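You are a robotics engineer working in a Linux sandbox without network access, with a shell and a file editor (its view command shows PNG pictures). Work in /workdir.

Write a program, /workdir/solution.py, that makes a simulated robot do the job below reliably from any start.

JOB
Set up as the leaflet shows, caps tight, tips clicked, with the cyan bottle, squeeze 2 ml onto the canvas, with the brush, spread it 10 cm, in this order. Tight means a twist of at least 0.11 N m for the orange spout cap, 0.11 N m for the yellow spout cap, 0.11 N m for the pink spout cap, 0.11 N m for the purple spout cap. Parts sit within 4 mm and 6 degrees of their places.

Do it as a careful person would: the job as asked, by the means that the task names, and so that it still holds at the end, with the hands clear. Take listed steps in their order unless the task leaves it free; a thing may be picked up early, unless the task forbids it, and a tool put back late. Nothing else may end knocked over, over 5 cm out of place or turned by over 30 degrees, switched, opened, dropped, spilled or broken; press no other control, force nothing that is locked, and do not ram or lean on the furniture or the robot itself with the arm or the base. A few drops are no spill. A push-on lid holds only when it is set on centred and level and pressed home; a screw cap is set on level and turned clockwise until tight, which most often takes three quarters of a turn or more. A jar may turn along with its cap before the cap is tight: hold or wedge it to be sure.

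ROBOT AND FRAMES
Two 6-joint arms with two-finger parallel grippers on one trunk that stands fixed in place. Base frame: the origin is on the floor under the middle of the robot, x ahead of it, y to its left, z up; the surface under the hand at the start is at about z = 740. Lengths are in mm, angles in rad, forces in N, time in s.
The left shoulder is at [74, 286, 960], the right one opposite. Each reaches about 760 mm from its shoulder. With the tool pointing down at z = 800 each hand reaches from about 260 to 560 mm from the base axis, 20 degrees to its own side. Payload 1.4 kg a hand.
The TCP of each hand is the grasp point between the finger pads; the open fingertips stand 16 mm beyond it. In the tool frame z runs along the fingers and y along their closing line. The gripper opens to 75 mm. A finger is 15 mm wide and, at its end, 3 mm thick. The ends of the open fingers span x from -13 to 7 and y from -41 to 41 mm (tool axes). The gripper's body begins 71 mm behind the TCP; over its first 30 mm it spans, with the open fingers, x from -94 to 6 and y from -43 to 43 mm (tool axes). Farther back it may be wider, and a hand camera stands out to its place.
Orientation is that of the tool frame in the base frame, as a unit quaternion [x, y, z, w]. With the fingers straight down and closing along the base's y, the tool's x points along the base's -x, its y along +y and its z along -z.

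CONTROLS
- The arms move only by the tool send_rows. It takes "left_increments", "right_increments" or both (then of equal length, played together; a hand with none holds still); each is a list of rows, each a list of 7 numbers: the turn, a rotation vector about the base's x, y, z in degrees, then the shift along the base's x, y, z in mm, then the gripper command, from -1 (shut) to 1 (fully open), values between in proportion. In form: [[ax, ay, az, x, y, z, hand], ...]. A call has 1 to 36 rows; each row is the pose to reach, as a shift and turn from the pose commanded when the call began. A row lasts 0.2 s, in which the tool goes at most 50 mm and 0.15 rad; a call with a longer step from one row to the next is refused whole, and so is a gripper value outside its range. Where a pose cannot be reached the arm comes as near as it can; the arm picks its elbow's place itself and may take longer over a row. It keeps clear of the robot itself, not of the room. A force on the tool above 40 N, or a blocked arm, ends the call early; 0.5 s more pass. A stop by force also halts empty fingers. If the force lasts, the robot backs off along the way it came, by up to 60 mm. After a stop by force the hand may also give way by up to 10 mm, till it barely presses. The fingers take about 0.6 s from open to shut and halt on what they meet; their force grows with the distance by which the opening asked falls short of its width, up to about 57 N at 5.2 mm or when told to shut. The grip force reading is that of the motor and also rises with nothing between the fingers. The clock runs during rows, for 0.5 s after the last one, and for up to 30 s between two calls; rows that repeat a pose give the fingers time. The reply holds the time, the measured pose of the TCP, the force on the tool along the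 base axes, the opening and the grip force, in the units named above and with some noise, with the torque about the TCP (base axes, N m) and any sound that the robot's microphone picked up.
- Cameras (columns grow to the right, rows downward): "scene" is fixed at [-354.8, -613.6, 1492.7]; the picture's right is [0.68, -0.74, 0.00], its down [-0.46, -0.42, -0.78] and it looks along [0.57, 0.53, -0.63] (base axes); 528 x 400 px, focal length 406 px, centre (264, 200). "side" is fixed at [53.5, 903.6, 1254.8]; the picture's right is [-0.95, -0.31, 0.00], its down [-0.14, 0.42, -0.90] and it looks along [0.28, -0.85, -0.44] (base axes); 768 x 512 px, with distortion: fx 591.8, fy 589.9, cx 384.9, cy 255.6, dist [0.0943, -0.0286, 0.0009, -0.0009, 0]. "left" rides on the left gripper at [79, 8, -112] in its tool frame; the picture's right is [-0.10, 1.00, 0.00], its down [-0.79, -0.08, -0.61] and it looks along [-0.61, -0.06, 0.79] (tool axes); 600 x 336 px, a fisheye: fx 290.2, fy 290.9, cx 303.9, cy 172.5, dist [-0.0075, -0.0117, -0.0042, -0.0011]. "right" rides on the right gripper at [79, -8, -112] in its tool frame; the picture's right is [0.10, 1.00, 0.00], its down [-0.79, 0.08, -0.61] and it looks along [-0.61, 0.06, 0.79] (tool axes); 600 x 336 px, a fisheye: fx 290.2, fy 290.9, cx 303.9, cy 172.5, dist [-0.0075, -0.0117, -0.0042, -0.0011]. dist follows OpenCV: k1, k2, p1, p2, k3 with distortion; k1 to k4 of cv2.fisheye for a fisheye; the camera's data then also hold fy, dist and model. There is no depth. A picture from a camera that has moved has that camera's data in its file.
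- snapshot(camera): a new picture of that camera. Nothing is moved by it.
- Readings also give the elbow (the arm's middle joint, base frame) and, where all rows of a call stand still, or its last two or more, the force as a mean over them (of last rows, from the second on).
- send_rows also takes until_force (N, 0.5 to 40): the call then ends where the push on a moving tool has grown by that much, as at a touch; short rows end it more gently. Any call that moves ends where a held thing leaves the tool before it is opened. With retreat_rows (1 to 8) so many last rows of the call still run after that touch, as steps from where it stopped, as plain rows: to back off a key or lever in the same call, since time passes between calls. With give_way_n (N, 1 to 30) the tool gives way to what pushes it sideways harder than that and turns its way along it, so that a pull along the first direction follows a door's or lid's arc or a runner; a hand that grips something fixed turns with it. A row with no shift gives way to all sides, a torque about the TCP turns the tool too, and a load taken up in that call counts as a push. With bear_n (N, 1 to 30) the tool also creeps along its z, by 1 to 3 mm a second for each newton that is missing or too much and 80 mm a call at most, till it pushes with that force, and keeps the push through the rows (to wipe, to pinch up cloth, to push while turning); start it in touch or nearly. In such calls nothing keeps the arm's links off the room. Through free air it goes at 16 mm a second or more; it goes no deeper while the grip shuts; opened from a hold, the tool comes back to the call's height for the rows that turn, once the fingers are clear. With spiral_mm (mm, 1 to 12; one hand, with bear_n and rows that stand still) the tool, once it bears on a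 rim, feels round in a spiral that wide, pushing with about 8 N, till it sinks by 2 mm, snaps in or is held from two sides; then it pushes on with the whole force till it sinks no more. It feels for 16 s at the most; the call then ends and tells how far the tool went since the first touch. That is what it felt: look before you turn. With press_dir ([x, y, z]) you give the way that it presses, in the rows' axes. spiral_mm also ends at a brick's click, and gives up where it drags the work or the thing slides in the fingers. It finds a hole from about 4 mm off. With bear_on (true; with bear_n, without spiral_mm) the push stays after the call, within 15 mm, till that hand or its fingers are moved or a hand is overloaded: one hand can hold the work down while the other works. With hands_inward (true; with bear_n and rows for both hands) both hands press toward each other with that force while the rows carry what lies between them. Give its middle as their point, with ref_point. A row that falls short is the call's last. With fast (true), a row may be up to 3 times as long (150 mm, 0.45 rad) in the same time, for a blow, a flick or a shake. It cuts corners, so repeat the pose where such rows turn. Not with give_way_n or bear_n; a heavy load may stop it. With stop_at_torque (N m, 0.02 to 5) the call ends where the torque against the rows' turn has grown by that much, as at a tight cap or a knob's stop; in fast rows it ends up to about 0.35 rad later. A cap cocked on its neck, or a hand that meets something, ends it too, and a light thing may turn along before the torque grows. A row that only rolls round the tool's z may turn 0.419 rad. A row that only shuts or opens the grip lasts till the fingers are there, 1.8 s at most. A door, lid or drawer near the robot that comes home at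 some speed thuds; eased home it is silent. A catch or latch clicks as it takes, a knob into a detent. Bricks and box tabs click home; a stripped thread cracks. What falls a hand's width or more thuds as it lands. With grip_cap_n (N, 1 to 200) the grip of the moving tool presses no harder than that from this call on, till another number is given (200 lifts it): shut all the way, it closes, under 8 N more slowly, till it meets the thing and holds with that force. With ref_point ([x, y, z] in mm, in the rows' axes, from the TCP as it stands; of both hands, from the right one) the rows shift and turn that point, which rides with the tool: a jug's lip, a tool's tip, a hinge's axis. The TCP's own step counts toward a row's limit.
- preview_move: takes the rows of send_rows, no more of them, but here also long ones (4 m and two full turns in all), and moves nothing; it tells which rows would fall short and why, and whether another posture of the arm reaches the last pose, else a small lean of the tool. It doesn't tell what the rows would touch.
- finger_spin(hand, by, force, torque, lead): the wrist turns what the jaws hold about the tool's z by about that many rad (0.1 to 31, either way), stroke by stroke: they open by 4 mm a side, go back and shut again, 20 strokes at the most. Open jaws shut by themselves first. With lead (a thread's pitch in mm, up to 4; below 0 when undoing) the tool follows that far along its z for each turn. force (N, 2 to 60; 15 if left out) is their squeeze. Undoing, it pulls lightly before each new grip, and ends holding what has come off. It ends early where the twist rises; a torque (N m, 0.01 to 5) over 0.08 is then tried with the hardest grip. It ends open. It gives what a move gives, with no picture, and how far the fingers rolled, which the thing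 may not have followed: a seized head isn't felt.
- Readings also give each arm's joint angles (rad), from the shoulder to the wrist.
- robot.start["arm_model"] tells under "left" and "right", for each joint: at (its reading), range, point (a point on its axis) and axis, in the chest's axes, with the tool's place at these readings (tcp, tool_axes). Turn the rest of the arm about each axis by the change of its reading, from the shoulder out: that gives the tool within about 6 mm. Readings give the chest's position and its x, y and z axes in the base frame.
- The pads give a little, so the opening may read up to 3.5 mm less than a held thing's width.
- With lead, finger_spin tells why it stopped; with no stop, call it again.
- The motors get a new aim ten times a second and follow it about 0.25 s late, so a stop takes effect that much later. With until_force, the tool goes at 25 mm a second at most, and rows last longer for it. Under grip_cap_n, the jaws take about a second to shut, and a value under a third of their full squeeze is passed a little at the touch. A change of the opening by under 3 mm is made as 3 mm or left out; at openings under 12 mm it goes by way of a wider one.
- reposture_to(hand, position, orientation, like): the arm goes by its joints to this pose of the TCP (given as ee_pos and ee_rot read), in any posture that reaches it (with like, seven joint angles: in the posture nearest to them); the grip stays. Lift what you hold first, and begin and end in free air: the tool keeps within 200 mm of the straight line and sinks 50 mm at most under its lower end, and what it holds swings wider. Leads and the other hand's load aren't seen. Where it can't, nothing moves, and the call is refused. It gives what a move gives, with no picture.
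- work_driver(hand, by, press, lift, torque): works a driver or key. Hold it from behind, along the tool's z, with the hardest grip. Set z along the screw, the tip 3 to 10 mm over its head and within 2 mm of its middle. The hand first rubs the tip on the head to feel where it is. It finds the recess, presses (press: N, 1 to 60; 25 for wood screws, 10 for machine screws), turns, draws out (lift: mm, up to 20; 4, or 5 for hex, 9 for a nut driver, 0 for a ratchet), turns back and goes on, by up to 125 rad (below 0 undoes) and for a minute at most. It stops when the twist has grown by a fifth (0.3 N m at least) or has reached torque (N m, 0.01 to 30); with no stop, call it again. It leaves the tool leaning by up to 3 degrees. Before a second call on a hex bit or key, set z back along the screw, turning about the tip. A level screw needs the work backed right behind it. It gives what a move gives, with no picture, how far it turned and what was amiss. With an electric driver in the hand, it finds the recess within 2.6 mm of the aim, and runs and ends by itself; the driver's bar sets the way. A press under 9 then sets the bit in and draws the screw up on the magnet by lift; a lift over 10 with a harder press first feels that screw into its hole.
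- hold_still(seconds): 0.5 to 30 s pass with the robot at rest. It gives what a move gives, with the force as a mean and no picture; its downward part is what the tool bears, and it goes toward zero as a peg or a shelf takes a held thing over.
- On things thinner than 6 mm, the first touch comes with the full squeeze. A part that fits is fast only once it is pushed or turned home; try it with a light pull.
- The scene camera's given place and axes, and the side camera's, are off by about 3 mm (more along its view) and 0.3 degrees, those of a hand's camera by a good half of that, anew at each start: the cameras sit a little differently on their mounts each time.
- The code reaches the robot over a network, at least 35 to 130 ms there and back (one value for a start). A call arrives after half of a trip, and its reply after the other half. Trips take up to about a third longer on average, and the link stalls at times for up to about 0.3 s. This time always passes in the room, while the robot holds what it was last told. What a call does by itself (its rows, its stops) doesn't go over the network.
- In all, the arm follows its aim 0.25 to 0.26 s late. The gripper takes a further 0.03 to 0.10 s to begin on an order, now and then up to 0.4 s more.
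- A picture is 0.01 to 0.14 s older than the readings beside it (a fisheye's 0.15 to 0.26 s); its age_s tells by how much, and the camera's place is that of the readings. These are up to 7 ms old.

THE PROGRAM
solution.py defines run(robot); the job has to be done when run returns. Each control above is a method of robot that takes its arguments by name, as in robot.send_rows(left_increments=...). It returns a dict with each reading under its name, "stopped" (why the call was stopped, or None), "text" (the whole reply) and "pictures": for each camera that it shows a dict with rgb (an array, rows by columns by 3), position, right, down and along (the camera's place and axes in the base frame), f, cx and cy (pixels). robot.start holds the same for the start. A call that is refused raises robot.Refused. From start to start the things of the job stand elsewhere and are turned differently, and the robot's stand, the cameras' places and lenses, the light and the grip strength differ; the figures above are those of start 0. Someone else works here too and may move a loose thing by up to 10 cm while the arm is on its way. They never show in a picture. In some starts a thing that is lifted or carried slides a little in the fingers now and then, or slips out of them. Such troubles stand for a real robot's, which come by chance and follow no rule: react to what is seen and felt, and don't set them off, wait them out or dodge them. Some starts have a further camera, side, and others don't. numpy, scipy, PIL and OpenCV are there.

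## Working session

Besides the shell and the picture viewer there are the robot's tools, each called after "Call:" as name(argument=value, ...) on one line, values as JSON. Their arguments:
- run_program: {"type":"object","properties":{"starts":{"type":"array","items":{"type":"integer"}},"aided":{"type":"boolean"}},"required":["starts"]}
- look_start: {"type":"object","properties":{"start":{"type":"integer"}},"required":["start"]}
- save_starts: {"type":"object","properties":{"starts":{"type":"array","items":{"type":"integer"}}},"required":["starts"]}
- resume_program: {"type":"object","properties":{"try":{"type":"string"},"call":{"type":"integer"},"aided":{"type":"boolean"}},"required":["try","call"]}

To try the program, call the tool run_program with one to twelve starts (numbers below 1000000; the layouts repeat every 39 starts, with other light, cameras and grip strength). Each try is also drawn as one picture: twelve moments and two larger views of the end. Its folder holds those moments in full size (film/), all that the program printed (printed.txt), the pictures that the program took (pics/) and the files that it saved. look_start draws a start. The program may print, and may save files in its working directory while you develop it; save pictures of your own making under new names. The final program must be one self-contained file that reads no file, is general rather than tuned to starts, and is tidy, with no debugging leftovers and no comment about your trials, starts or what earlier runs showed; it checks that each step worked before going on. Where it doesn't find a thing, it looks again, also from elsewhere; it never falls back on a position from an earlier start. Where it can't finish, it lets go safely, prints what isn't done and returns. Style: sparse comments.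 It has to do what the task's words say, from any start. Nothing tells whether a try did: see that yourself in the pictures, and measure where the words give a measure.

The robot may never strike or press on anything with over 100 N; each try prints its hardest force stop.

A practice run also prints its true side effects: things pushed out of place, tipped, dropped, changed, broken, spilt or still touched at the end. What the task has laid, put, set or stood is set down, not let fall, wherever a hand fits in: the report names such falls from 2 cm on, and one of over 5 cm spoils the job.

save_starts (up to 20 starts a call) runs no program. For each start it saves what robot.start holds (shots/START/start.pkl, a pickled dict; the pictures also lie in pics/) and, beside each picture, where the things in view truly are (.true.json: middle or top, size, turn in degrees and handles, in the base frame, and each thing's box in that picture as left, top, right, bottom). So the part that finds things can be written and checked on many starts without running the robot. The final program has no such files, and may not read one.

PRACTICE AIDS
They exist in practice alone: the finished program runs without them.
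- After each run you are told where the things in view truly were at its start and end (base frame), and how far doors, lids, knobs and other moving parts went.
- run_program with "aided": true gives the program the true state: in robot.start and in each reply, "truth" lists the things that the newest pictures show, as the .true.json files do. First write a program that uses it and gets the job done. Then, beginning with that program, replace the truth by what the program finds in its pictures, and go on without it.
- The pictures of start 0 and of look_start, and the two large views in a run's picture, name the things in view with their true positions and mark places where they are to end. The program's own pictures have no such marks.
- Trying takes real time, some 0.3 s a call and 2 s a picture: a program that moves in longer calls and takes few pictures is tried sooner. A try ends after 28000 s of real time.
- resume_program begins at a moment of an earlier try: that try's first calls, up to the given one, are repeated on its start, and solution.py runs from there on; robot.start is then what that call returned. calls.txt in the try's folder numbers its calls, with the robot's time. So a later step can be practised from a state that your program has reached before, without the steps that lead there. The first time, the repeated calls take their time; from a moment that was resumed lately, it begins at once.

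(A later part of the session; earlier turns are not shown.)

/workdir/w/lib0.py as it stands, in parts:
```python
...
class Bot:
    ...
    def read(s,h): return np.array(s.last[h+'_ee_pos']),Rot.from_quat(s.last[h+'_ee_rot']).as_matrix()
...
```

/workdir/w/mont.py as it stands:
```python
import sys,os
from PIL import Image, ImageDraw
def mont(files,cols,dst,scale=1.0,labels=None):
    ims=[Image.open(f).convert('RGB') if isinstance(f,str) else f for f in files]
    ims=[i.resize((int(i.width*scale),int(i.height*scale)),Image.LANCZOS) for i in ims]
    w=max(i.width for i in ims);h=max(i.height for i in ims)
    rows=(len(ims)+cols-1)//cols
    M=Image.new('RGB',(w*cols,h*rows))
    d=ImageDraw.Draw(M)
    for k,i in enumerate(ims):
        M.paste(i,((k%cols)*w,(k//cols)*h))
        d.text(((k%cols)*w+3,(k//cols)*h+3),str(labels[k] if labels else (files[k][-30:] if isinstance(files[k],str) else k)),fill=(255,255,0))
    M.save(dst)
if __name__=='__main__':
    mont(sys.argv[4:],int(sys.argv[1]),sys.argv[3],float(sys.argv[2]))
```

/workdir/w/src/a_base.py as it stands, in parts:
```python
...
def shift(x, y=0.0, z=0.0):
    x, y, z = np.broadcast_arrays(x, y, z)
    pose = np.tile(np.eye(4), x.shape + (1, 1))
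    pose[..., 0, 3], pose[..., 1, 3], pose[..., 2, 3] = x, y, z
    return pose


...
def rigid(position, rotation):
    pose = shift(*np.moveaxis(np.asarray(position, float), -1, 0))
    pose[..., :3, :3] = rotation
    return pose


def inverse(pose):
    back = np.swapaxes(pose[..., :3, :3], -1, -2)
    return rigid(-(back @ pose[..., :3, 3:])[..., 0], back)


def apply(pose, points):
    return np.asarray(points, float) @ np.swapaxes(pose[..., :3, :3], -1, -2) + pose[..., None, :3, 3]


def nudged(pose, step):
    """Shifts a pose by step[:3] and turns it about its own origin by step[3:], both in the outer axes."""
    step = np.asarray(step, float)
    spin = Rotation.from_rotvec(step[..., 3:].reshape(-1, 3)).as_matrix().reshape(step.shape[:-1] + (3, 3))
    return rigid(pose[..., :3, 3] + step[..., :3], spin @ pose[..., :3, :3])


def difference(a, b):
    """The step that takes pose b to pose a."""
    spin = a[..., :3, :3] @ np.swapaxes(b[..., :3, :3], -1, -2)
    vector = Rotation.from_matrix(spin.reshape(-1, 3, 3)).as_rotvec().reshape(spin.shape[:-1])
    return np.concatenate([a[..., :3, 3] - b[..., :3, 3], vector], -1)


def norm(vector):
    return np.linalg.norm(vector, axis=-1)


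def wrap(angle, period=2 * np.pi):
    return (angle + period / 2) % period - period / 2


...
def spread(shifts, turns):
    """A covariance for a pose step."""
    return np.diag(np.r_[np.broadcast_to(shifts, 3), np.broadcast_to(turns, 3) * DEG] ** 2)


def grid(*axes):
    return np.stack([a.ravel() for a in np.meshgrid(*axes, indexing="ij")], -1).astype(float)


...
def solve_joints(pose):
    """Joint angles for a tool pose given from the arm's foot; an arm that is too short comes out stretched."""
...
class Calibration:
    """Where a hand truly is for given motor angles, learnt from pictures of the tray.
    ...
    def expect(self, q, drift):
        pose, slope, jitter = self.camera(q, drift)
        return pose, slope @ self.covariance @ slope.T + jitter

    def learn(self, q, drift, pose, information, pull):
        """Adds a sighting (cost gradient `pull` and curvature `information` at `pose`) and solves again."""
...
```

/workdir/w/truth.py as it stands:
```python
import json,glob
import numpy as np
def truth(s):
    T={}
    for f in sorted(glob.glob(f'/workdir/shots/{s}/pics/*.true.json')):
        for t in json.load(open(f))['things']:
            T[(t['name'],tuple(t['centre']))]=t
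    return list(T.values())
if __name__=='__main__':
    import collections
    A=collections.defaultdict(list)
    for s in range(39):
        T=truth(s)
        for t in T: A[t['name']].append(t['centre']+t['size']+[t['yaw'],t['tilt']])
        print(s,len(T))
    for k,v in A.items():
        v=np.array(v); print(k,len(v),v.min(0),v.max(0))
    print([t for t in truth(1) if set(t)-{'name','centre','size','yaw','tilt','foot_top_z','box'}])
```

View /workdir/w/a.png

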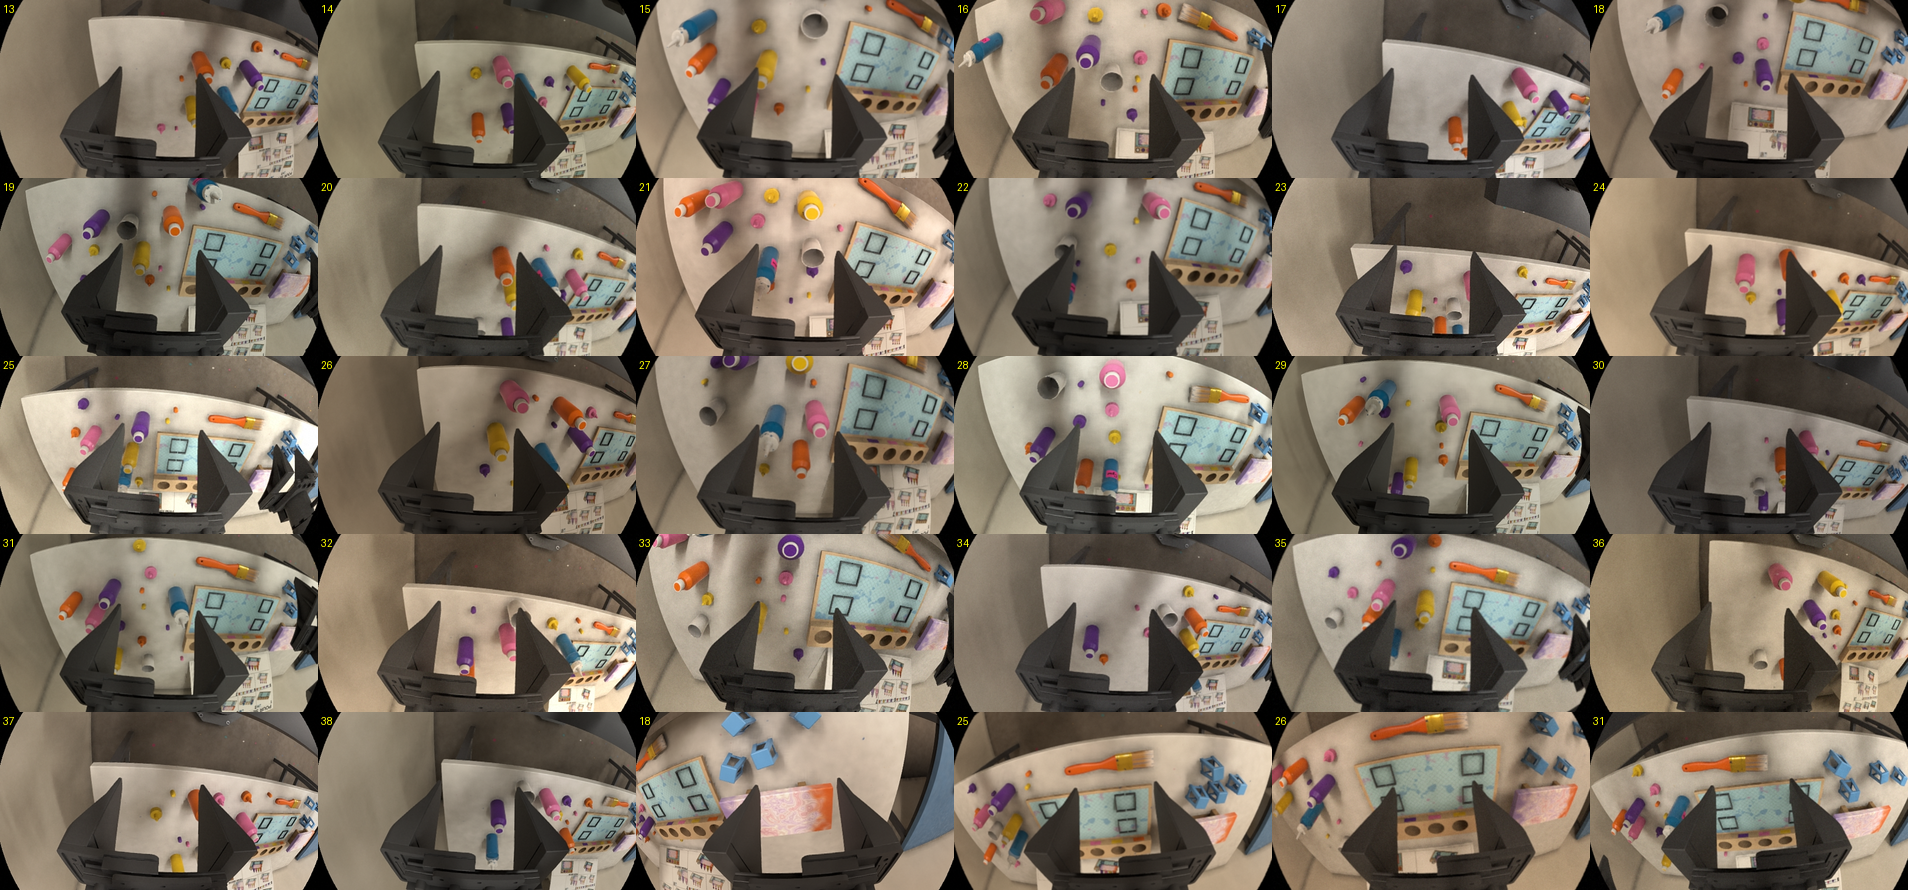

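```bash
cd /workdir/w; cat > src/b_view.py <<'E'


# ---------------------------------------------------------------- pictures

def finger_hulls(gap):
    """Convex pieces of the fingers and of their rail, in the tool frame."""
    tip = [(5.5, 0, 16.5), (5.5, 3, 16.5), (-6, 0, 14), (-6, 3, 14)]
    knee = [(5.5, 0, -11), (5.5, 7.5, -11), (-26, 0, -11), (-26, 5, -11)]
    root = [(5.5, 0, -69), (5.5, 26, -48), (5.5, 26, -69), (-48, 0, -46), (-60, 0, -69), (-60, 26, -69)]
    pieces = [(np.array(piece, float) + (0, gap / 2, 0)) * (1, side, 1)
              for piece in (tip + knee, knee + root) for side in (1, -1)]
    return pieces + [grid((-40, 6), (-44, 44), (-59, -100))]


class View:
    """One picture with its lens, its pose and a mask of the pixels that show the room."""

    def __init__(self, picture, pose=None, doubt=None):
        self.rgb = np.asarray(picture["rgb"])[..., :3]
        self.focal = np.array([picture["f"], picture.get("fy") or picture["f"]], float)
        self.centre = np.array([picture["cx"], picture["cy"]], float)
        self.fisheye = picture.get("model") == "fisheye"
        self.dist = np.zeros(5) if picture.get("dist") is None else np.asarray(picture["dist"], float)
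        self.pose = self.stated_pose(picture) if pose is None else pose
        self.doubt = spread(4.0, 0.4) if doubt is None else doubt
        self.clear = np.ones(self.rgb.shape[:2], np.uint8)
        if self.fisheye:
            self.clear = cv2.circle(self.clear * 0, tuple(map(int, self.centre)), int(1.03 * self.focal[0]), 1, -1)
        self.white = np.percentile(self.rgb[self.clear > 0], 75, axis=0) + 1.0
        self.cache = {}

    @staticmethod
    def stated_pose(picture):
        axes = np.array([picture["right"], picture["down"], picture["along"]], float).T
        return rigid(picture["position"], Rotation.from_matrix(axes).as_matrix())

    @property
    def eye(self):
        return self.pose[:3, 3]

    def project(self, points, pose=None):
        x, y, z = np.moveaxis(apply(inverse(self.pose if pose is None else pose), points), -1, 0)
        k = self.dist
        if self.fisheye:
            radius = np.hypot(x, y) + 1e-9
            angle = np.arctan2(radius, z)
            a2 = np.minimum(angle, 1.2) ** 2
            scale = angle * (1 + a2 * (k[0] + a2 * (k[1] + a2 * (k[2] + a2 * k[3])))) / radius
            u, v = x * scale, y * scale
        else:
            u, v = x / np.maximum(z, 1.0), y / np.maximum(z, 1.0)
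            r2 = np.minimum(u * u + v * v, 1.5)
            scale = 1 + r2 * (k[0] + r2 * (k[1] + r2 * k[4]))
            u, v = (u * scale + 2 * k[2] * u * v + k[3] * (r2 + 2 * u * u),
                    v * scale + 2 * k[3] * u * v + k[2] * (r2 + 2 * v * v))
        return np.stack([u, v], -1) * self.focal + self.centre

    def on_level(self, pixels, z):
        """Where the pixels' rays meet the level z."""
        flat = (np.asarray(pixels, float) - self.centre) / self.focal
        seen = norm(flat)[..., None] + 1e-9
        true, k = seen, self.dist
        for _ in range(6):
            t2 = np.minimum(true, 1.2) ** 2
            true = seen / (1 + t2 * (k[0] + t2 * (k[1] + t2 * (k[2] + t2 * k[3] if self.fisheye else k[4]))))
        angle = true if self.fisheye else np.arctan(true)
        rays = np.concatenate([flat / seen * np.sin(angle), np.cos(angle)], -1) @ self.pose[:3, :3].T
        reach = (z - self.eye[2]) / np.minimum(rays[..., 2:], -1e-3)
        return self.eye + rays * reach

    @staticmethod
    def sample(image, pixels, smooth=True):
        flat = np.clip(pixels, -9e3, 9e3).astype(np.float32).reshape(-1, pixels.shape[-2], 2)
        values = cv2.remap(image, flat[..., 0], flat[..., 1], cv2.INTER_LINEAR if smooth else cv2.INTER_NEAREST)
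        return values.reshape(pixels.shape[:-1] + image.shape[2:])

    def sees(self, points):
        return self.sample(self.clear, self.project(points), False) > 0

    def silhouette(self, hulls, grow=0, pose=None):
        mask = np.zeros_like(self.clear)
        for hull in hulls:
            pixels = np.clip(self.project(hull, pose), -2e3, 2e3)
            cv2.fillConvexPoly(mask, cv2.convexHull(np.round(pixels * 8).astype(np.int32)), 1, shift=3)
        return cv2.dilate(mask, np.ones((2 * grow + 1,) * 2, np.uint8)) if grow else mask

    def balance(self, points):
        """Takes the white balance from points on the bare table; tells whether enough of them were in view."""
        colours = self.sample(self.rgb, self.project(points), False)[self.sees(points)].astype(float)
        colours = colours[(colours.min(1) > 30)]
        if len(colours) < 40:
            return False
        unclipped = colours[colours.max(1) < 248]
        logs = np.log(unclipped if len(unclipped) > 15 else colours)
        self.white = np.exp(np.median(logs - logs[:, 1:2], 0)) * np.median(colours[:, 1])
        self.cache = {}
        return True

    def layer(self, name):
        """Derived images: 'colour' (the table is 1), 'light', 'blue', 'hue', 'vivid', or a paint's name."""
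        if name not in self.cache:
            if name == "colour":
                value = cv2.GaussianBlur(self.rgb.astype(np.float32), (0, 0), 0.6) / self.white
            elif name == "light":
                value = self.layer("colour").mean(2)
            elif name == "blue":
                colour = self.layer("colour") + 0.06
                value = np.log(colour[..., 2] / colour[..., 0])
            elif name == "hue":
                value = cv2.cvtColor(self.layer("colour"), cv2.COLOR_RGB2HSV)[..., 0]
            elif name == "vivid":
                colour = self.layer("colour")
                value = np.ptp(colour, axis=2) / (colour.max(2) + 0.08)
            else:
                hue, width, vivid = PAINTS[name]
                near = np.clip((width - np.abs(wrap(self.layer("hue") - hue, 360))) / 6 + 0.5, 0, 1)
                value = near * np.clip((self.layer("vivid") - vivid) / 0.12 + 0.5, 0, 1)
            self.cache[name] = value.astype(np.float32)
        return self.cache[name]

    def profiles(self, image, pixels, normals, reach):
        """Samples across edges at every half pixel; also tells which samples are clear."""
        steps = np.arange(-reach, reach + 0.1, 0.5)
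        line = pixels[:, None] + steps[:, None] * normals[:, None]
        return steps, self.sample(image, line), self.sample(self.clear, line, False) > 0


def peaks(score, steps):
    """The place and height of each row's maximum, and whether it is a true peak."""
    rows = np.arange(len(score))
    best = score[:, 1:-1].argmax(1) + 1
    a, b, c = score[rows, best - 1], score[rows, best], score[rows, best + 1]
    place = steps[best] + np.clip(0.25 * (a - c) / np.minimum(a - 2 * b + c, -1e-9), -0.5, 0.5)
    return place, b, (b >= a) & (b >= c)


def robust(residual, scale):
    return 1 / (1 + (residual / scale) ** 2)


# ---------------------------------------------------------------- the tray as a landmark

def tray_lines():
    """Points on the tray's lines, the way across each line, and its kind: frame, mat's edge, hole, rack's back."""
    rows = []
    for x, y in FRAMES:
        for side, along in grid((1, -1), np.linspace(-16, 16, 5)):
            rows += [(x + side * 25.15, y + along, MAT + 3, 1, 0, 0), (x + along, y + side * 25.15, MAT + 3, 0, 1, 0)]
    rows += [(-76.8, y, MAT, 1, 0, 1) for y in np.linspace(-150, 150, 24)]
    rows += [(x, side * 165.2, MAT, 0, -side, 1) for x, side in grid(np.linspace(-65, 70, 12), (1, -1))]
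    for x, y in HOLES:
        for angle in np.arange(20) * np.pi / 10:
            c, s = np.cos(angle), np.sin(angle)
            rows.append((x + 22.7 * c, y + 22.7 * s, RACK_TOP, c, s, 2))
    rows += [(166.9, y, RACK_TOP, 1, 0, 3) for y in np.linspace(-160, 160, 24)]
    rows += [(x, side * 175.1, RACK_TOP, 0, side, 3) for x, side in grid(np.linspace(103, 158, 6), (1, -1))]
    rows = np.array(rows)
    return rows[:, :3], np.c_[rows[:, 3:5], np.zeros(len(rows))], rows[:, 5].astype(int)


TRAY_POINTS, TRAY_ACROSS, TRAY_KINDS = tray_lines()
BARE_TABLE = np.vstack([grid(np.arange(-150, 280, 15), np.arange(-600, -200, 15), [TABLE]),
                        grid(np.arange(-170, 0, 15), np.arange(190, 480, 15), [TABLE]),
                        grid(np.arange(-180, -100, 15), np.arange(-200, 190, 15), [TABLE])])


def tray_match(view, trays, cameras):
    """How much the picture looks like the tray, for each pair of a tray pose and a camera pose."""
    if "tray" not in view.cache:
        light, blue = view.layer("light"), view.layer("blue")
        dark = cv2.morphologyEx(light, cv2.MORPH_CLOSE, np.ones((25, 25), np.uint8)) - light
        view.cache["tray"] = (cv2.GaussianBlur(dark * view.clear, (0, 0), 1.5),
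                              cv2.GaussianBlur(np.clip(blue, -0.3, 0.25) * view.clear, (0, 0), 1.5))
    dark, blue = view.cache["tray"]
    terms = [(dark, TRAY_POINTS[TRAY_KINDS == 0][::3], 3.0), (dark, np.c_[HOLES, np.full(5, RACK_TOP)], 0.7),
             (blue, grid(np.linspace(-68, 68, 5), np.linspace(-155, 155, 9), [MAT]), 1.5),
             (blue, grid((101, 160), np.linspace(-165, 165, 14), [RACK_TOP]), -1.0)]
    return sum(weight * view.sample(image, view.project(apply(trays, points), cameras)).mean(-1)
               for image, points, weight in terms)


def search(score, covariance, count=300, rounds=8):
    """Cross-entropy search for the step with the best score."""
    rng = np.random.default_rng(0)
    mean, scale = np.zeros(len(covariance)), covariance * 2.0
    precision = np.linalg.inv(covariance)
    for _ in range(rounds):
        steps = rng.multivariate_normal(mean, scale, count)
        value = score(steps) - 0.004 * ((steps @ precision) * steps).sum(1)
        best = steps[np.argsort(-value)[:count // 8]]
        mean, scale = best.mean(0), 0.3 * scale + 0.7 * np.cov(best.T)
    return mean


def tray_edges(view, pose, tray, reach, hidden):
    points, across = apply(tray, TRAY_POINTS), TRAY_ACROSS @ tray[:3, :3].T
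    pixels = view.project(points, pose)
    along = view.project(points + np.cross(across, (0, 0, 1)), pose) - pixels
    normals = along[:, ::-1] * (1, -1) / (norm(along)[:, None] + 1e-9)
    width = (normals * (view.project(points + across, pose) - pixels)).sum(1)
    normals *= np.sign(width)[:, None]
    steps, light, clear = view.profiles(view.layer("light"), pixels, normals, reach + 3)
    blue = view.profiles(view.layer("blue"), pixels, normals, reach + 3)[1]
    ridge = np.clip(6 * np.abs(width), 3.0, 8.0).mean()
    kinds = TRAY_KINDS[:, None]
    score = np.select([kinds == 0, kinds == 2], [ndimage.gaussian_filter1d(light, ridge, order=2) * ridge ** 2,
                                                 ndimage.gaussian_filter1d(light, 1.5, order=1) * 2],
                      ndimage.gaussian_filter1d(blue, 1.5, order=1) * 2)
    offset, height, good = peaks(score[:, 5:-5], steps[5:-5])
    visible = clear.all(1) & (np.abs(width) > 0.15)
    if hidden is not None:
        visible &= view.sample(hidden, pixels, False) == 0
    good &= visible & (height > 0.025)
    return points[good], (pixels + offset[:, None] * normals)[good], normals[good], visible.sum()


def fit_camera(view, tray, start=None, hidden=None, reaches=(5, 3, 2)):
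    """Refines a view's pose on the tray's lines. Gives pose, information, pull and the share of lines that fit."""
    pose = view.pose if start is None else start
    precision = np.linalg.inv(view.doubt)
    probes = np.diag([0.01] * 3 + [1e-4] * 3)
    for reach in reaches:
        points, pixels, normals, visible = tray_edges(view, pose, tray, reach, hidden)
        if len(points) < 25:
            return None
        for _ in range(3):
            poses = nudged(pose, np.vstack([np.zeros(6), probes]))
            residuals = ((view.project(points, poses) - pixels) * normals).sum(-1)
            residual, slope = residuals[0], (residuals[1:] - residuals[0]).T / probes.diagonal()
            weight = robust(residual, 0.22 * reach) / 0.7 ** 2
            information, pull = slope.T @ (slope * weight[:, None]), slope.T @ (weight * residual)
            step = -np.linalg.solve(information + precision, pull + precision @ difference(pose, view.pose))
            pose, pull = nudged(pose, step), pull + information @ step
    return pose, information, pull, (np.abs(residual) < 0.6).sum() / visible
E
cat > dev.py <<'E'
import sys,glob,pickle,json
sys.path.insert(0,'/workdir/w')
src=''.join(open(f).read() for f in sorted(glob.glob('/workdir/w/src/*.py')))
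open('/workdir/w/full.py','w').write(src)
from full import *
from truth import truth
from mont import mont
from PIL import Image, ImageDraw
np.set_printoptions(precision=2,suppress=True,linewidth=170)
def load(s): return pickle.load(open(f'/workdir/shots/{s}/start.pkl','rb'))
def true_tray(s):
    c=[t['centre'] for t in truth(s) if t['name']=='canvas'][0]; return shift(c[0]-80.,c[1]-335.,0.)
MOUNTS={'left':rigid([78.8,7.8,-111.9],Rotation.from_quat([-0.21724,-0.23975,0.70098,0.63558]).as_matrix()),
       'right':rigid([78.5,-7.9,-113.6],Rotation.from_quat([-0.23938,-0.21736,0.6357,0.70095]).as_matrix())}
FOOT={'left':shift(60.,300.,960.),'right':shift(60.,-300.,960.)}
def old_views(run,s,verbose=False):
    D=pickle.load(open(f'/workdir/runs/{run}/data.pkl','rb')); tray=true_tray(s)
    cal={h:Calibration(FOOT[h],MOUNTS[h]) for h in FOOT}; out=[]; white={}; prev={}
    for i,p in enumerate(D['pics']):
        h=p['cam']
        if h not in cal: continue
        L=D['log'][p['log']]; q=solve_joints(inverse(FOOT[h])@View.stated_pose(p)@inverse(MOUNTS[h]))
        drift=np.clip((q-prev.get(h,q))/0.01,-1,1); prev[h]=q
        pose,doubt=cal[h].expect(q,drift); v=View(p,pose,doubt); v.hand=h; v.i=i; v.gap=L[h+'_finger_gap']
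        v.clear&=1-v.silhouette(finger_hulls(v.gap),4,MOUNTS[h])
        if h in white: v.white=white[h]
        elif v.balance(apply(tray,BARE_TABLE)): white[h]=v.white
        st=None
        if len(cal[h].samples)<2: st=nudged(pose,search(lambda x:tray_match(v,tray,nudged(pose,x)),doubt))
        f=fit_camera(v,tray,st,reaches=(8,5,3,2) if len(cal[h].samples)<5 else (5,3,2))
        v.share=0
        if f is not None:
            if verbose: print(i,h,'share %.2f'%f[3],difference(f[0],pose)*[1,1,1,57.3,57.3,57.3],np.sqrt(doubt.diagonal())[:3])
            if f[3]>0.5: cal[h].learn(q,drift,*f[:3]); v.pose=f[0]; v.share=f[3]
        v.q=q; v.drift=drift; out.append(v)
    for v in out:
        v.pose,v.doubt=cal[v.hand].expect(v.q,v.drift); f=fit_camera(v,tray)
        if f is not None and f[3]>0.5: v.pose=f[0]
    return out,cal
E
cat > t1.py <<'E'
from dev import *
import time; t=time.time()
V,cal=old_views('005_start0',0,True); print(time.time()-t)
for h in cal: print(cal[h].x[:18]/DEG,cal[h].x[18:])
E
python3 t1.py | sed 's/  */ /g'
```

```text
0 left share 0.94 [3.06 0.75 2.09 1.04 0.47 1.66] [12.82 13.99 14.93]
1 left share 0.81 [ 1.19 -1.22 1.45 0.22 0.55 -0.35] [1.89 1.33 1. ]
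2 left share 0.90 [ 2.23 -0.14 -0.7 0.04 -0.01 -0.33] [1.49 0.93 1.03]
3 left share 0.84 [ 0.29 0.89 -0.21 0.08 0.05 -0.24] [0.95 0.9 0.78]
4 left share 0.87 [-0.12 -0.82 0.43 -0.01 -0.12 -0.3 ] [0.91 0.84 0.78]
5 left share 0.85 [ 0.1 1.06 -0.09 0.27 0.05 0.07] [0.83 0.7 0.82]
6 left share 0.96 [-0.14 1.75 -1.19 0.17 0.25 0.1 ] [0.75 1.14 0.96]
7 left share 0.96 [ 0.69 -0.14 0.68 -0.1 -0.23 0.09] [0.77 0.62 0.76]
8 left share 0.96 [ 0.95 0.04 0.24 -0.23 -0.43 0.23] [0.76 0.69 0.66]
9 left share 1.00 [ 0.27 -0.3 0.22 -0.08 -0.17 -0.17] [0.72 0.61 0.92]
10 left share 0.93 [ 0.86 -0.02 0.73 -0.19 -0.28 -0.04] [0.75 0.71 0.89]
11 left share 0.87 [ 0.54 -0.19 0.42 -0.11 -0.2 -0.06] [0.78 0.68 0.66]
12 left share 0.94 [-0.08 -0.14 -0.02 -0.06 -0.03 -0.1 ] [0.71 0.62 0.68]
13 left share 0.99 [-0.35 -0.35 0.44 -0.32 -0.1 0.15] [0.84 0.56 0.56]
14 right share 0.97 [ 5.93 -0.87 -2.02 -1.01 -0.3 2.42] [13.11 13.01 13.28]
15 right share 0.99 [ 1.68 -0.31 0.94 -0.29 -0.07 0.17] [3.06 2.57 1.54]
16 right share 0.96 [ 0.36 -0.2 0.45 0.03 -0.14 -0.02] [1.54 1.68 1.28]
17 right share 0.88 [-0.91 -0.71 0.25 -0.14 0.12 0.06] [1. 1.13 1.45]
18 right share 0.74 [ 0.53 0.09 -0.38 -0.01 0.04 0.01] [0.96 0.82 1.1 ]
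19 right share 0.93 [ 0.77 1.08 -0.67 -0.18 -0.12 -0.17] [0.77 0.98 0.88]
20 right share 0.99 [ 0.34 0.31 -0.44 -0.02 0.02 0.04] [0.79 0.77 0.67]
21 right share 0.95 [ 0.79 -0.37 -0.08 0.19 -0.31 -0.18] [1.03 1.12 0.65]
22 right share 0.93 [ 0.32 0.46 -0.08 0.24 -0.22 0.21] [0.95 0.74 0.78]
23 right share 0.94 [-0.27 -0.04 0.06 0.21 -0.01 -0.1 ] [0.7 0.7 0.59]
27 right share 0.97 [ 0.15 -0.14 -0.01 0.13 -0.15 -0.01] [0.7 0.67 0.62]
1.6271650791168213
[ 0.07 -0.89 0.76 1.8 0.28 -1.25 0. 0.1 -0.06 0.37 0.19 0.1 0.12 0.03 -0.02 0.02 -0. 0.04] [11.7 0.04 -3.22]
[ 0.31 -0.27 0.74 0.08 -1.21 -2.14 0. 0.01 0.01 0.44 0.18 0.1 0.07 -0.02 -0.01 0.02 0. 0.04] [ 5.91 4.17 -2.68]
```

```bash
cd /workdir; ls; ls w w/src runs; cat w/src/a_base.py
```

```text
pics
runs
shots
solution.py
start0
w
runs:
003_start0
004_start0
004_start1
004_start2
005_start0

w:
a.png
b.png
c.png
colors.py
crop.py
d.png
dev.py
e.png
errfit.py
errs.py
exp1.py
exp2.py
fit1.pkl
full.py
geo.py
kin.py
lib0.py
mont.py
src
t1.py
trayfit.py
truth.py

w/src:
a_base.py
b_view.py
"""Sets up the pour kit as its leaflet shows, squeezes cyan paint onto the canvas and brushes it out.

Lengths are in mm and angles in rad; poses are 4 x 4 matrices in the robot's base frame.
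"""
import cv2
import numpy as np
from scipy import ndimage
from scipy.spatial.transform import Rotation

cv2.setNumThreads(1)
DEG = np.pi / 180

# The kit. Places on the tray are given from the middle of its four frames, x toward the rack.
TABLE = 740.0
MAT = TABLE + 12.0
RACK_TOP = MAT + 24.0
FRAMES = [(42.0, -105.0), (42.0, 105.0), (-42.0, -105.0), (-42.0, 105.0)]
HOLES = [(129.6, y) for y in (136.0, 68.0, 0.0, -68.0, -136.0)]
COLOURS = ["orange", "yellow", "pink", "purple"]


class Failed(Exception):
    """A step did not work; the message says how."""


# ---------------------------------------------------------------- geometry

def shift(x, y=0.0, z=0.0):
    x, y, z = np.broadcast_arrays(x, y, z)
    pose = np.tile(np.eye(4), x.shape + (1, 1))
    pose[..., 0, 3], pose[..., 1, 3], pose[..., 2, 3] = x, y, z
    return pose


def turn(axis, angle):
    i, j = {"x": (1, 2), "y": (2, 0), "z": (0, 1)}[axis]
    pose = np.tile(np.eye(4), np.shape(angle) + (1, 1))
    pose[..., i, i] = pose[..., j, j] = np.cos(angle)
    pose[..., j, i], pose[..., i, j] = np.sin(angle), -np.sin(angle)
    return pose


def rigid(position, rotation):
    pose = shift(*np.moveaxis(np.asarray(position, float), -1, 0))
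    pose[..., :3, :3] = rotation
    return pose


def inverse(pose):
    back = np.swapaxes(pose[..., :3, :3], -1, -2)
    return rigid(-(back @ pose[..., :3, 3:])[..., 0], back)


def apply(pose, points):
    return np.asarray(points, float) @ np.swapaxes(pose[..., :3, :3], -1, -2) + pose[..., None, :3, 3]


def nudged(pose, step):
    """Shifts a pose by step[:3] and turns it about its own origin by step[3:], both in the outer axes."""
    step = np.asarray(step, float)
    spin = Rotation.from_rotvec(step[..., 3:].reshape(-1, 3)).as_matrix().reshape(step.shape[:-1] + (3, 3))
    return rigid(pose[..., :3, 3] + step[..., :3], spin @ pose[..., :3, :3])


def difference(a, b):
    """The step that takes pose b to pose a."""
    spin = a[..., :3, :3] @ np.swapaxes(b[..., :3, :3], -1, -2)
    vector = Rotation.from_matrix(spin.reshape(-1, 3, 3)).as_rotvec().reshape(spin.shape[:-1])
    return np.concatenate([a[..., :3, 3] - b[..., :3, 3], vector], -1)


def norm(vector):
    return np.linalg.norm(vector, axis=-1)


def wrap(angle, period=2 * np.pi):
    return (angle + period / 2) % period - period / 2


def heading(pose):
    return np.arctan2(pose[..., 1, 0], pose[..., 0, 0])


def lean(pose):
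    return np.arccos(np.clip(pose[..., 2, 2], -1, 1))


def spread(shifts, turns):
    """A covariance for a pose step."""
    return np.diag(np.r_[np.broadcast_to(shifts, 3), np.broadcast_to(turns, 3) * DEG] ** 2)


def grid(*axes):
    return np.stack([a.ravel() for a in np.meshgrid(*axes, indexing="ij")], -1).astype(float)


def hand_pose(position, azimuth, tilt):
    """The fingers close level and point toward the azimuth, tilted up from straight down."""
    position = np.moveaxis(np.asarray(position, float), -1, 0)
    return shift(*position) @ turn("z", azimuth) @ turn("y", np.pi - np.asarray(tilt))


# ---------------------------------------------------------------- the arms' geometry and its errors

JOINT_LOW = np.array([-1.3, -1.45, 0.5, -1.5, -1.45, -2.02])
JOINT_HIGH = np.array([1.3, 1.98, 2.98, 1.5, 1.45, 2.02])
FLANGE = turn("y", np.pi / 2) @ shift(44.0, 0.0, 166.3)
UPPER_ARM, FOREARM, FOREARM_BEND = 264.0, np.hypot(245.0, 60.0), np.arctan2(60.0, 245.0)


def links(q):
    """Frames of shoulder, elbow, wrist pitch, wrist yaw and tool, from the arm's foot."""
    shoulder = turn("z", q[..., 0]) @ shift(20.0)
    elbow = shoulder @ turn("y", q[..., 1]) @ shift(0.0, 0.0, UPPER_ARM)
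    pitch = elbow @ turn("y", q[..., 2] - np.pi / 2) @ shift(245.0, 0.0, 60.0)
    yaw = pitch @ turn("y", q[..., 3]) @ shift(74.0)
    return shoulder, elbow, pitch, yaw, yaw @ turn("z", q[..., 4]) @ turn("x", q[..., 5]) @ FLANGE


def solve_joints(pose):
    """Joint angles for a tool pose given from the arm's foot; an arm that is too short comes out stretched."""
    wrist = pose @ inverse(FLANGE)
    x, y, z = np.moveaxis(wrist[..., :3, 3], -1, 0)
    azimuth = np.arctan2(y, x)
    m = turn("z", -azimuth) @ wrist
    pitch = np.arctan2(-m[..., 2, 0], m[..., 0, 0])
    out, up = np.hypot(x, y) - 20.0 - 74.0 * np.cos(pitch), z + 74.0 * np.sin(pitch)
    bend = np.arccos(np.clip((out ** 2 + up ** 2 - UPPER_ARM ** 2 - FOREARM ** 2) / (2 * UPPER_ARM * FOREARM), -1, 1))
    shoulder = np.arctan2(out, up) - np.arctan2(FOREARM * np.sin(bend), UPPER_ARM + FOREARM * np.cos(bend))
    elbow = bend + FOREARM_BEND
    return np.stack([azimuth, shoulder, elbow, wrap(pitch + np.pi / 2 - shoulder - elbow),
                     np.arcsin(np.clip(m[..., 1, 0], -1, 1)), np.arctan2(-m[..., 1, 2], m[..., 1, 1])], -1)


def joint_room(q):
    return np.minimum(q - JOINT_LOW, JOINT_HIGH - q).min(-1)


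def gravity_load(q):
    """Rough torque of the arm's own weight on each joint, in N m."""
    shoulder, elbow, pitch, yaw, tool = links(q)
    at = [frame[..., :3, 3] for frame in (shoulder, elbow, pitch, yaw)]
    hand = (tool @ shift(-39.0, 0.0, -86.0))[..., :3, 3]
    masses = [(1.4, (at[0] + at[1]) / 2), (1.0, (at[1] + at[2]) / 2), (0.9, at[3]), (0.7, hand)]
    axes = [shoulder[..., :3, 1]] * 3 + [yaw[..., :3, 2], tool[..., :3, 2]]
    load = [np.zeros(q.shape[:-1])]
    for k, axis in enumerate(axes):
        j = min(k, 3)
        moment = sum(mass * (place - at[j]) for mass, place in masses[j:])
        load.append(9.81e-3 * (moment[..., 0] * axis[..., 1] - moment[..., 1] * axis[..., 0]))
    return np.stack(load, -1)


class Calibration:
    """Where a hand truly is for given motor angles, learnt from pictures of the tray.

    The parameters are the joints' offsets, their sag under load, their play, and a shift of the arm's foot.
    """
    GUESS = np.r_[np.zeros(6), np.array([0, 0.05, 0.05, 0.3, 0.2, 0.1]) * DEG, np.array([0.09, 0, 0, 0, 0, 0.05]) * DEG,
                  np.zeros(3)]
    DOUBT = np.r_[np.array([1.5, 1.5, 2, 2.5, 2, 3]) * DEG, np.array([0.001, 0.05, 0.08, 0.2, 0.2, 0.2]) * DEG,
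                  np.full(6, 0.04 * DEG), np.full(3, 10.0)]
    JITTER = np.array([0.07, 0.05, 0.06, 0.1, 0.1, 0.12]) * DEG

    def __init__(self, foot, mount):
        self.foot, self.mount = foot, mount
        self.x, self.covariance = self.GUESS.copy(), np.diag(self.DOUBT ** 2)
        self.samples = []

    @staticmethod
    def joint_error(x, load, drift):
        return x[..., :6] + x[..., 6:12] * load - x[..., 12:18] * drift

    def tool(self, q, drift=0.0, trim=0.0, x=None):
        x = self.x if x is None else x
        pose = self.foot @ links(q + self.joint_error(x, gravity_load(q), drift) + trim)[-1]
        pose[..., :3, 3] += x[..., 18:]
        return pose

    def motors(self, pose, drift=0.0, trim=0.0):
        true = solve_joints(inverse(self.foot) @ shift(*-self.x[18:]) @ pose)
        return true - self.joint_error(self.x, gravity_load(true - self.x[:6]), drift) - trim

    def camera(self, q, drift):
        """The camera's expected pose, its derivatives by the parameters and by the joints, and its jitter."""
        steps = np.vstack([np.zeros(len(self.x)), np.diag(self.DOUBT * 1e-3)])
        poses = self.tool(np.tile(q, (len(steps), 1)), drift, x=self.x + steps) @ self.mount
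        slope = (difference(poses[1:], poses[0]) / (self.DOUBT[:, None] * 1e-3)).T
        jitter = slope[:, :6] @ np.diag(self.JITTER ** 2) @ slope[:, :6].T + spread(0.3, 0.04)
        return poses[0], slope, jitter

    def expect(self, q, drift):
        pose, slope, jitter = self.camera(q, drift)
        return pose, slope @ self.covariance @ slope.T + jitter

    def learn(self, q, drift, pose, information, pull):
        """Adds a sighting (cost gradient `pull` and curvature `information` at `pose`) and solves again."""
        self.samples.append([q, drift, pose, information, pull, None])
        for _ in range(3 if len(self.samples) < 8 else 1):
            curvature = np.diag(self.DOUBT ** -2)
            total = curvature @ self.GUESS
            for sample in self.samples:
                if sample[5] is None or len(self.samples) < 8:
                    expected, slope, jitter = self.camera(*sample[:2])
                    soften = np.linalg.inv(np.eye(6) + sample[3] @ jitter)
                    aim = soften @ (sample[3] @ (difference(sample[2], expected) + slope @ self.x) - sample[4])
                    sample[5] = slope.T @ soften @ sample[3] @ slope, slope.T @ aim
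                curvature, total = curvature + sample[5][0], total + sample[5][1]
            self.covariance = np.linalg.inv(curvature)
            self.x = self.covariance @ total

    def trim(self, q, drift, pose):
        """The joints' passing error that explains a measured camera pose."""
        expected, slope, jitter = self.camera(q, drift)
        return self.JITTER ** 2 * (slope[:, :6].T @ np.linalg.solve(jitter, difference(pose, expected)))
```

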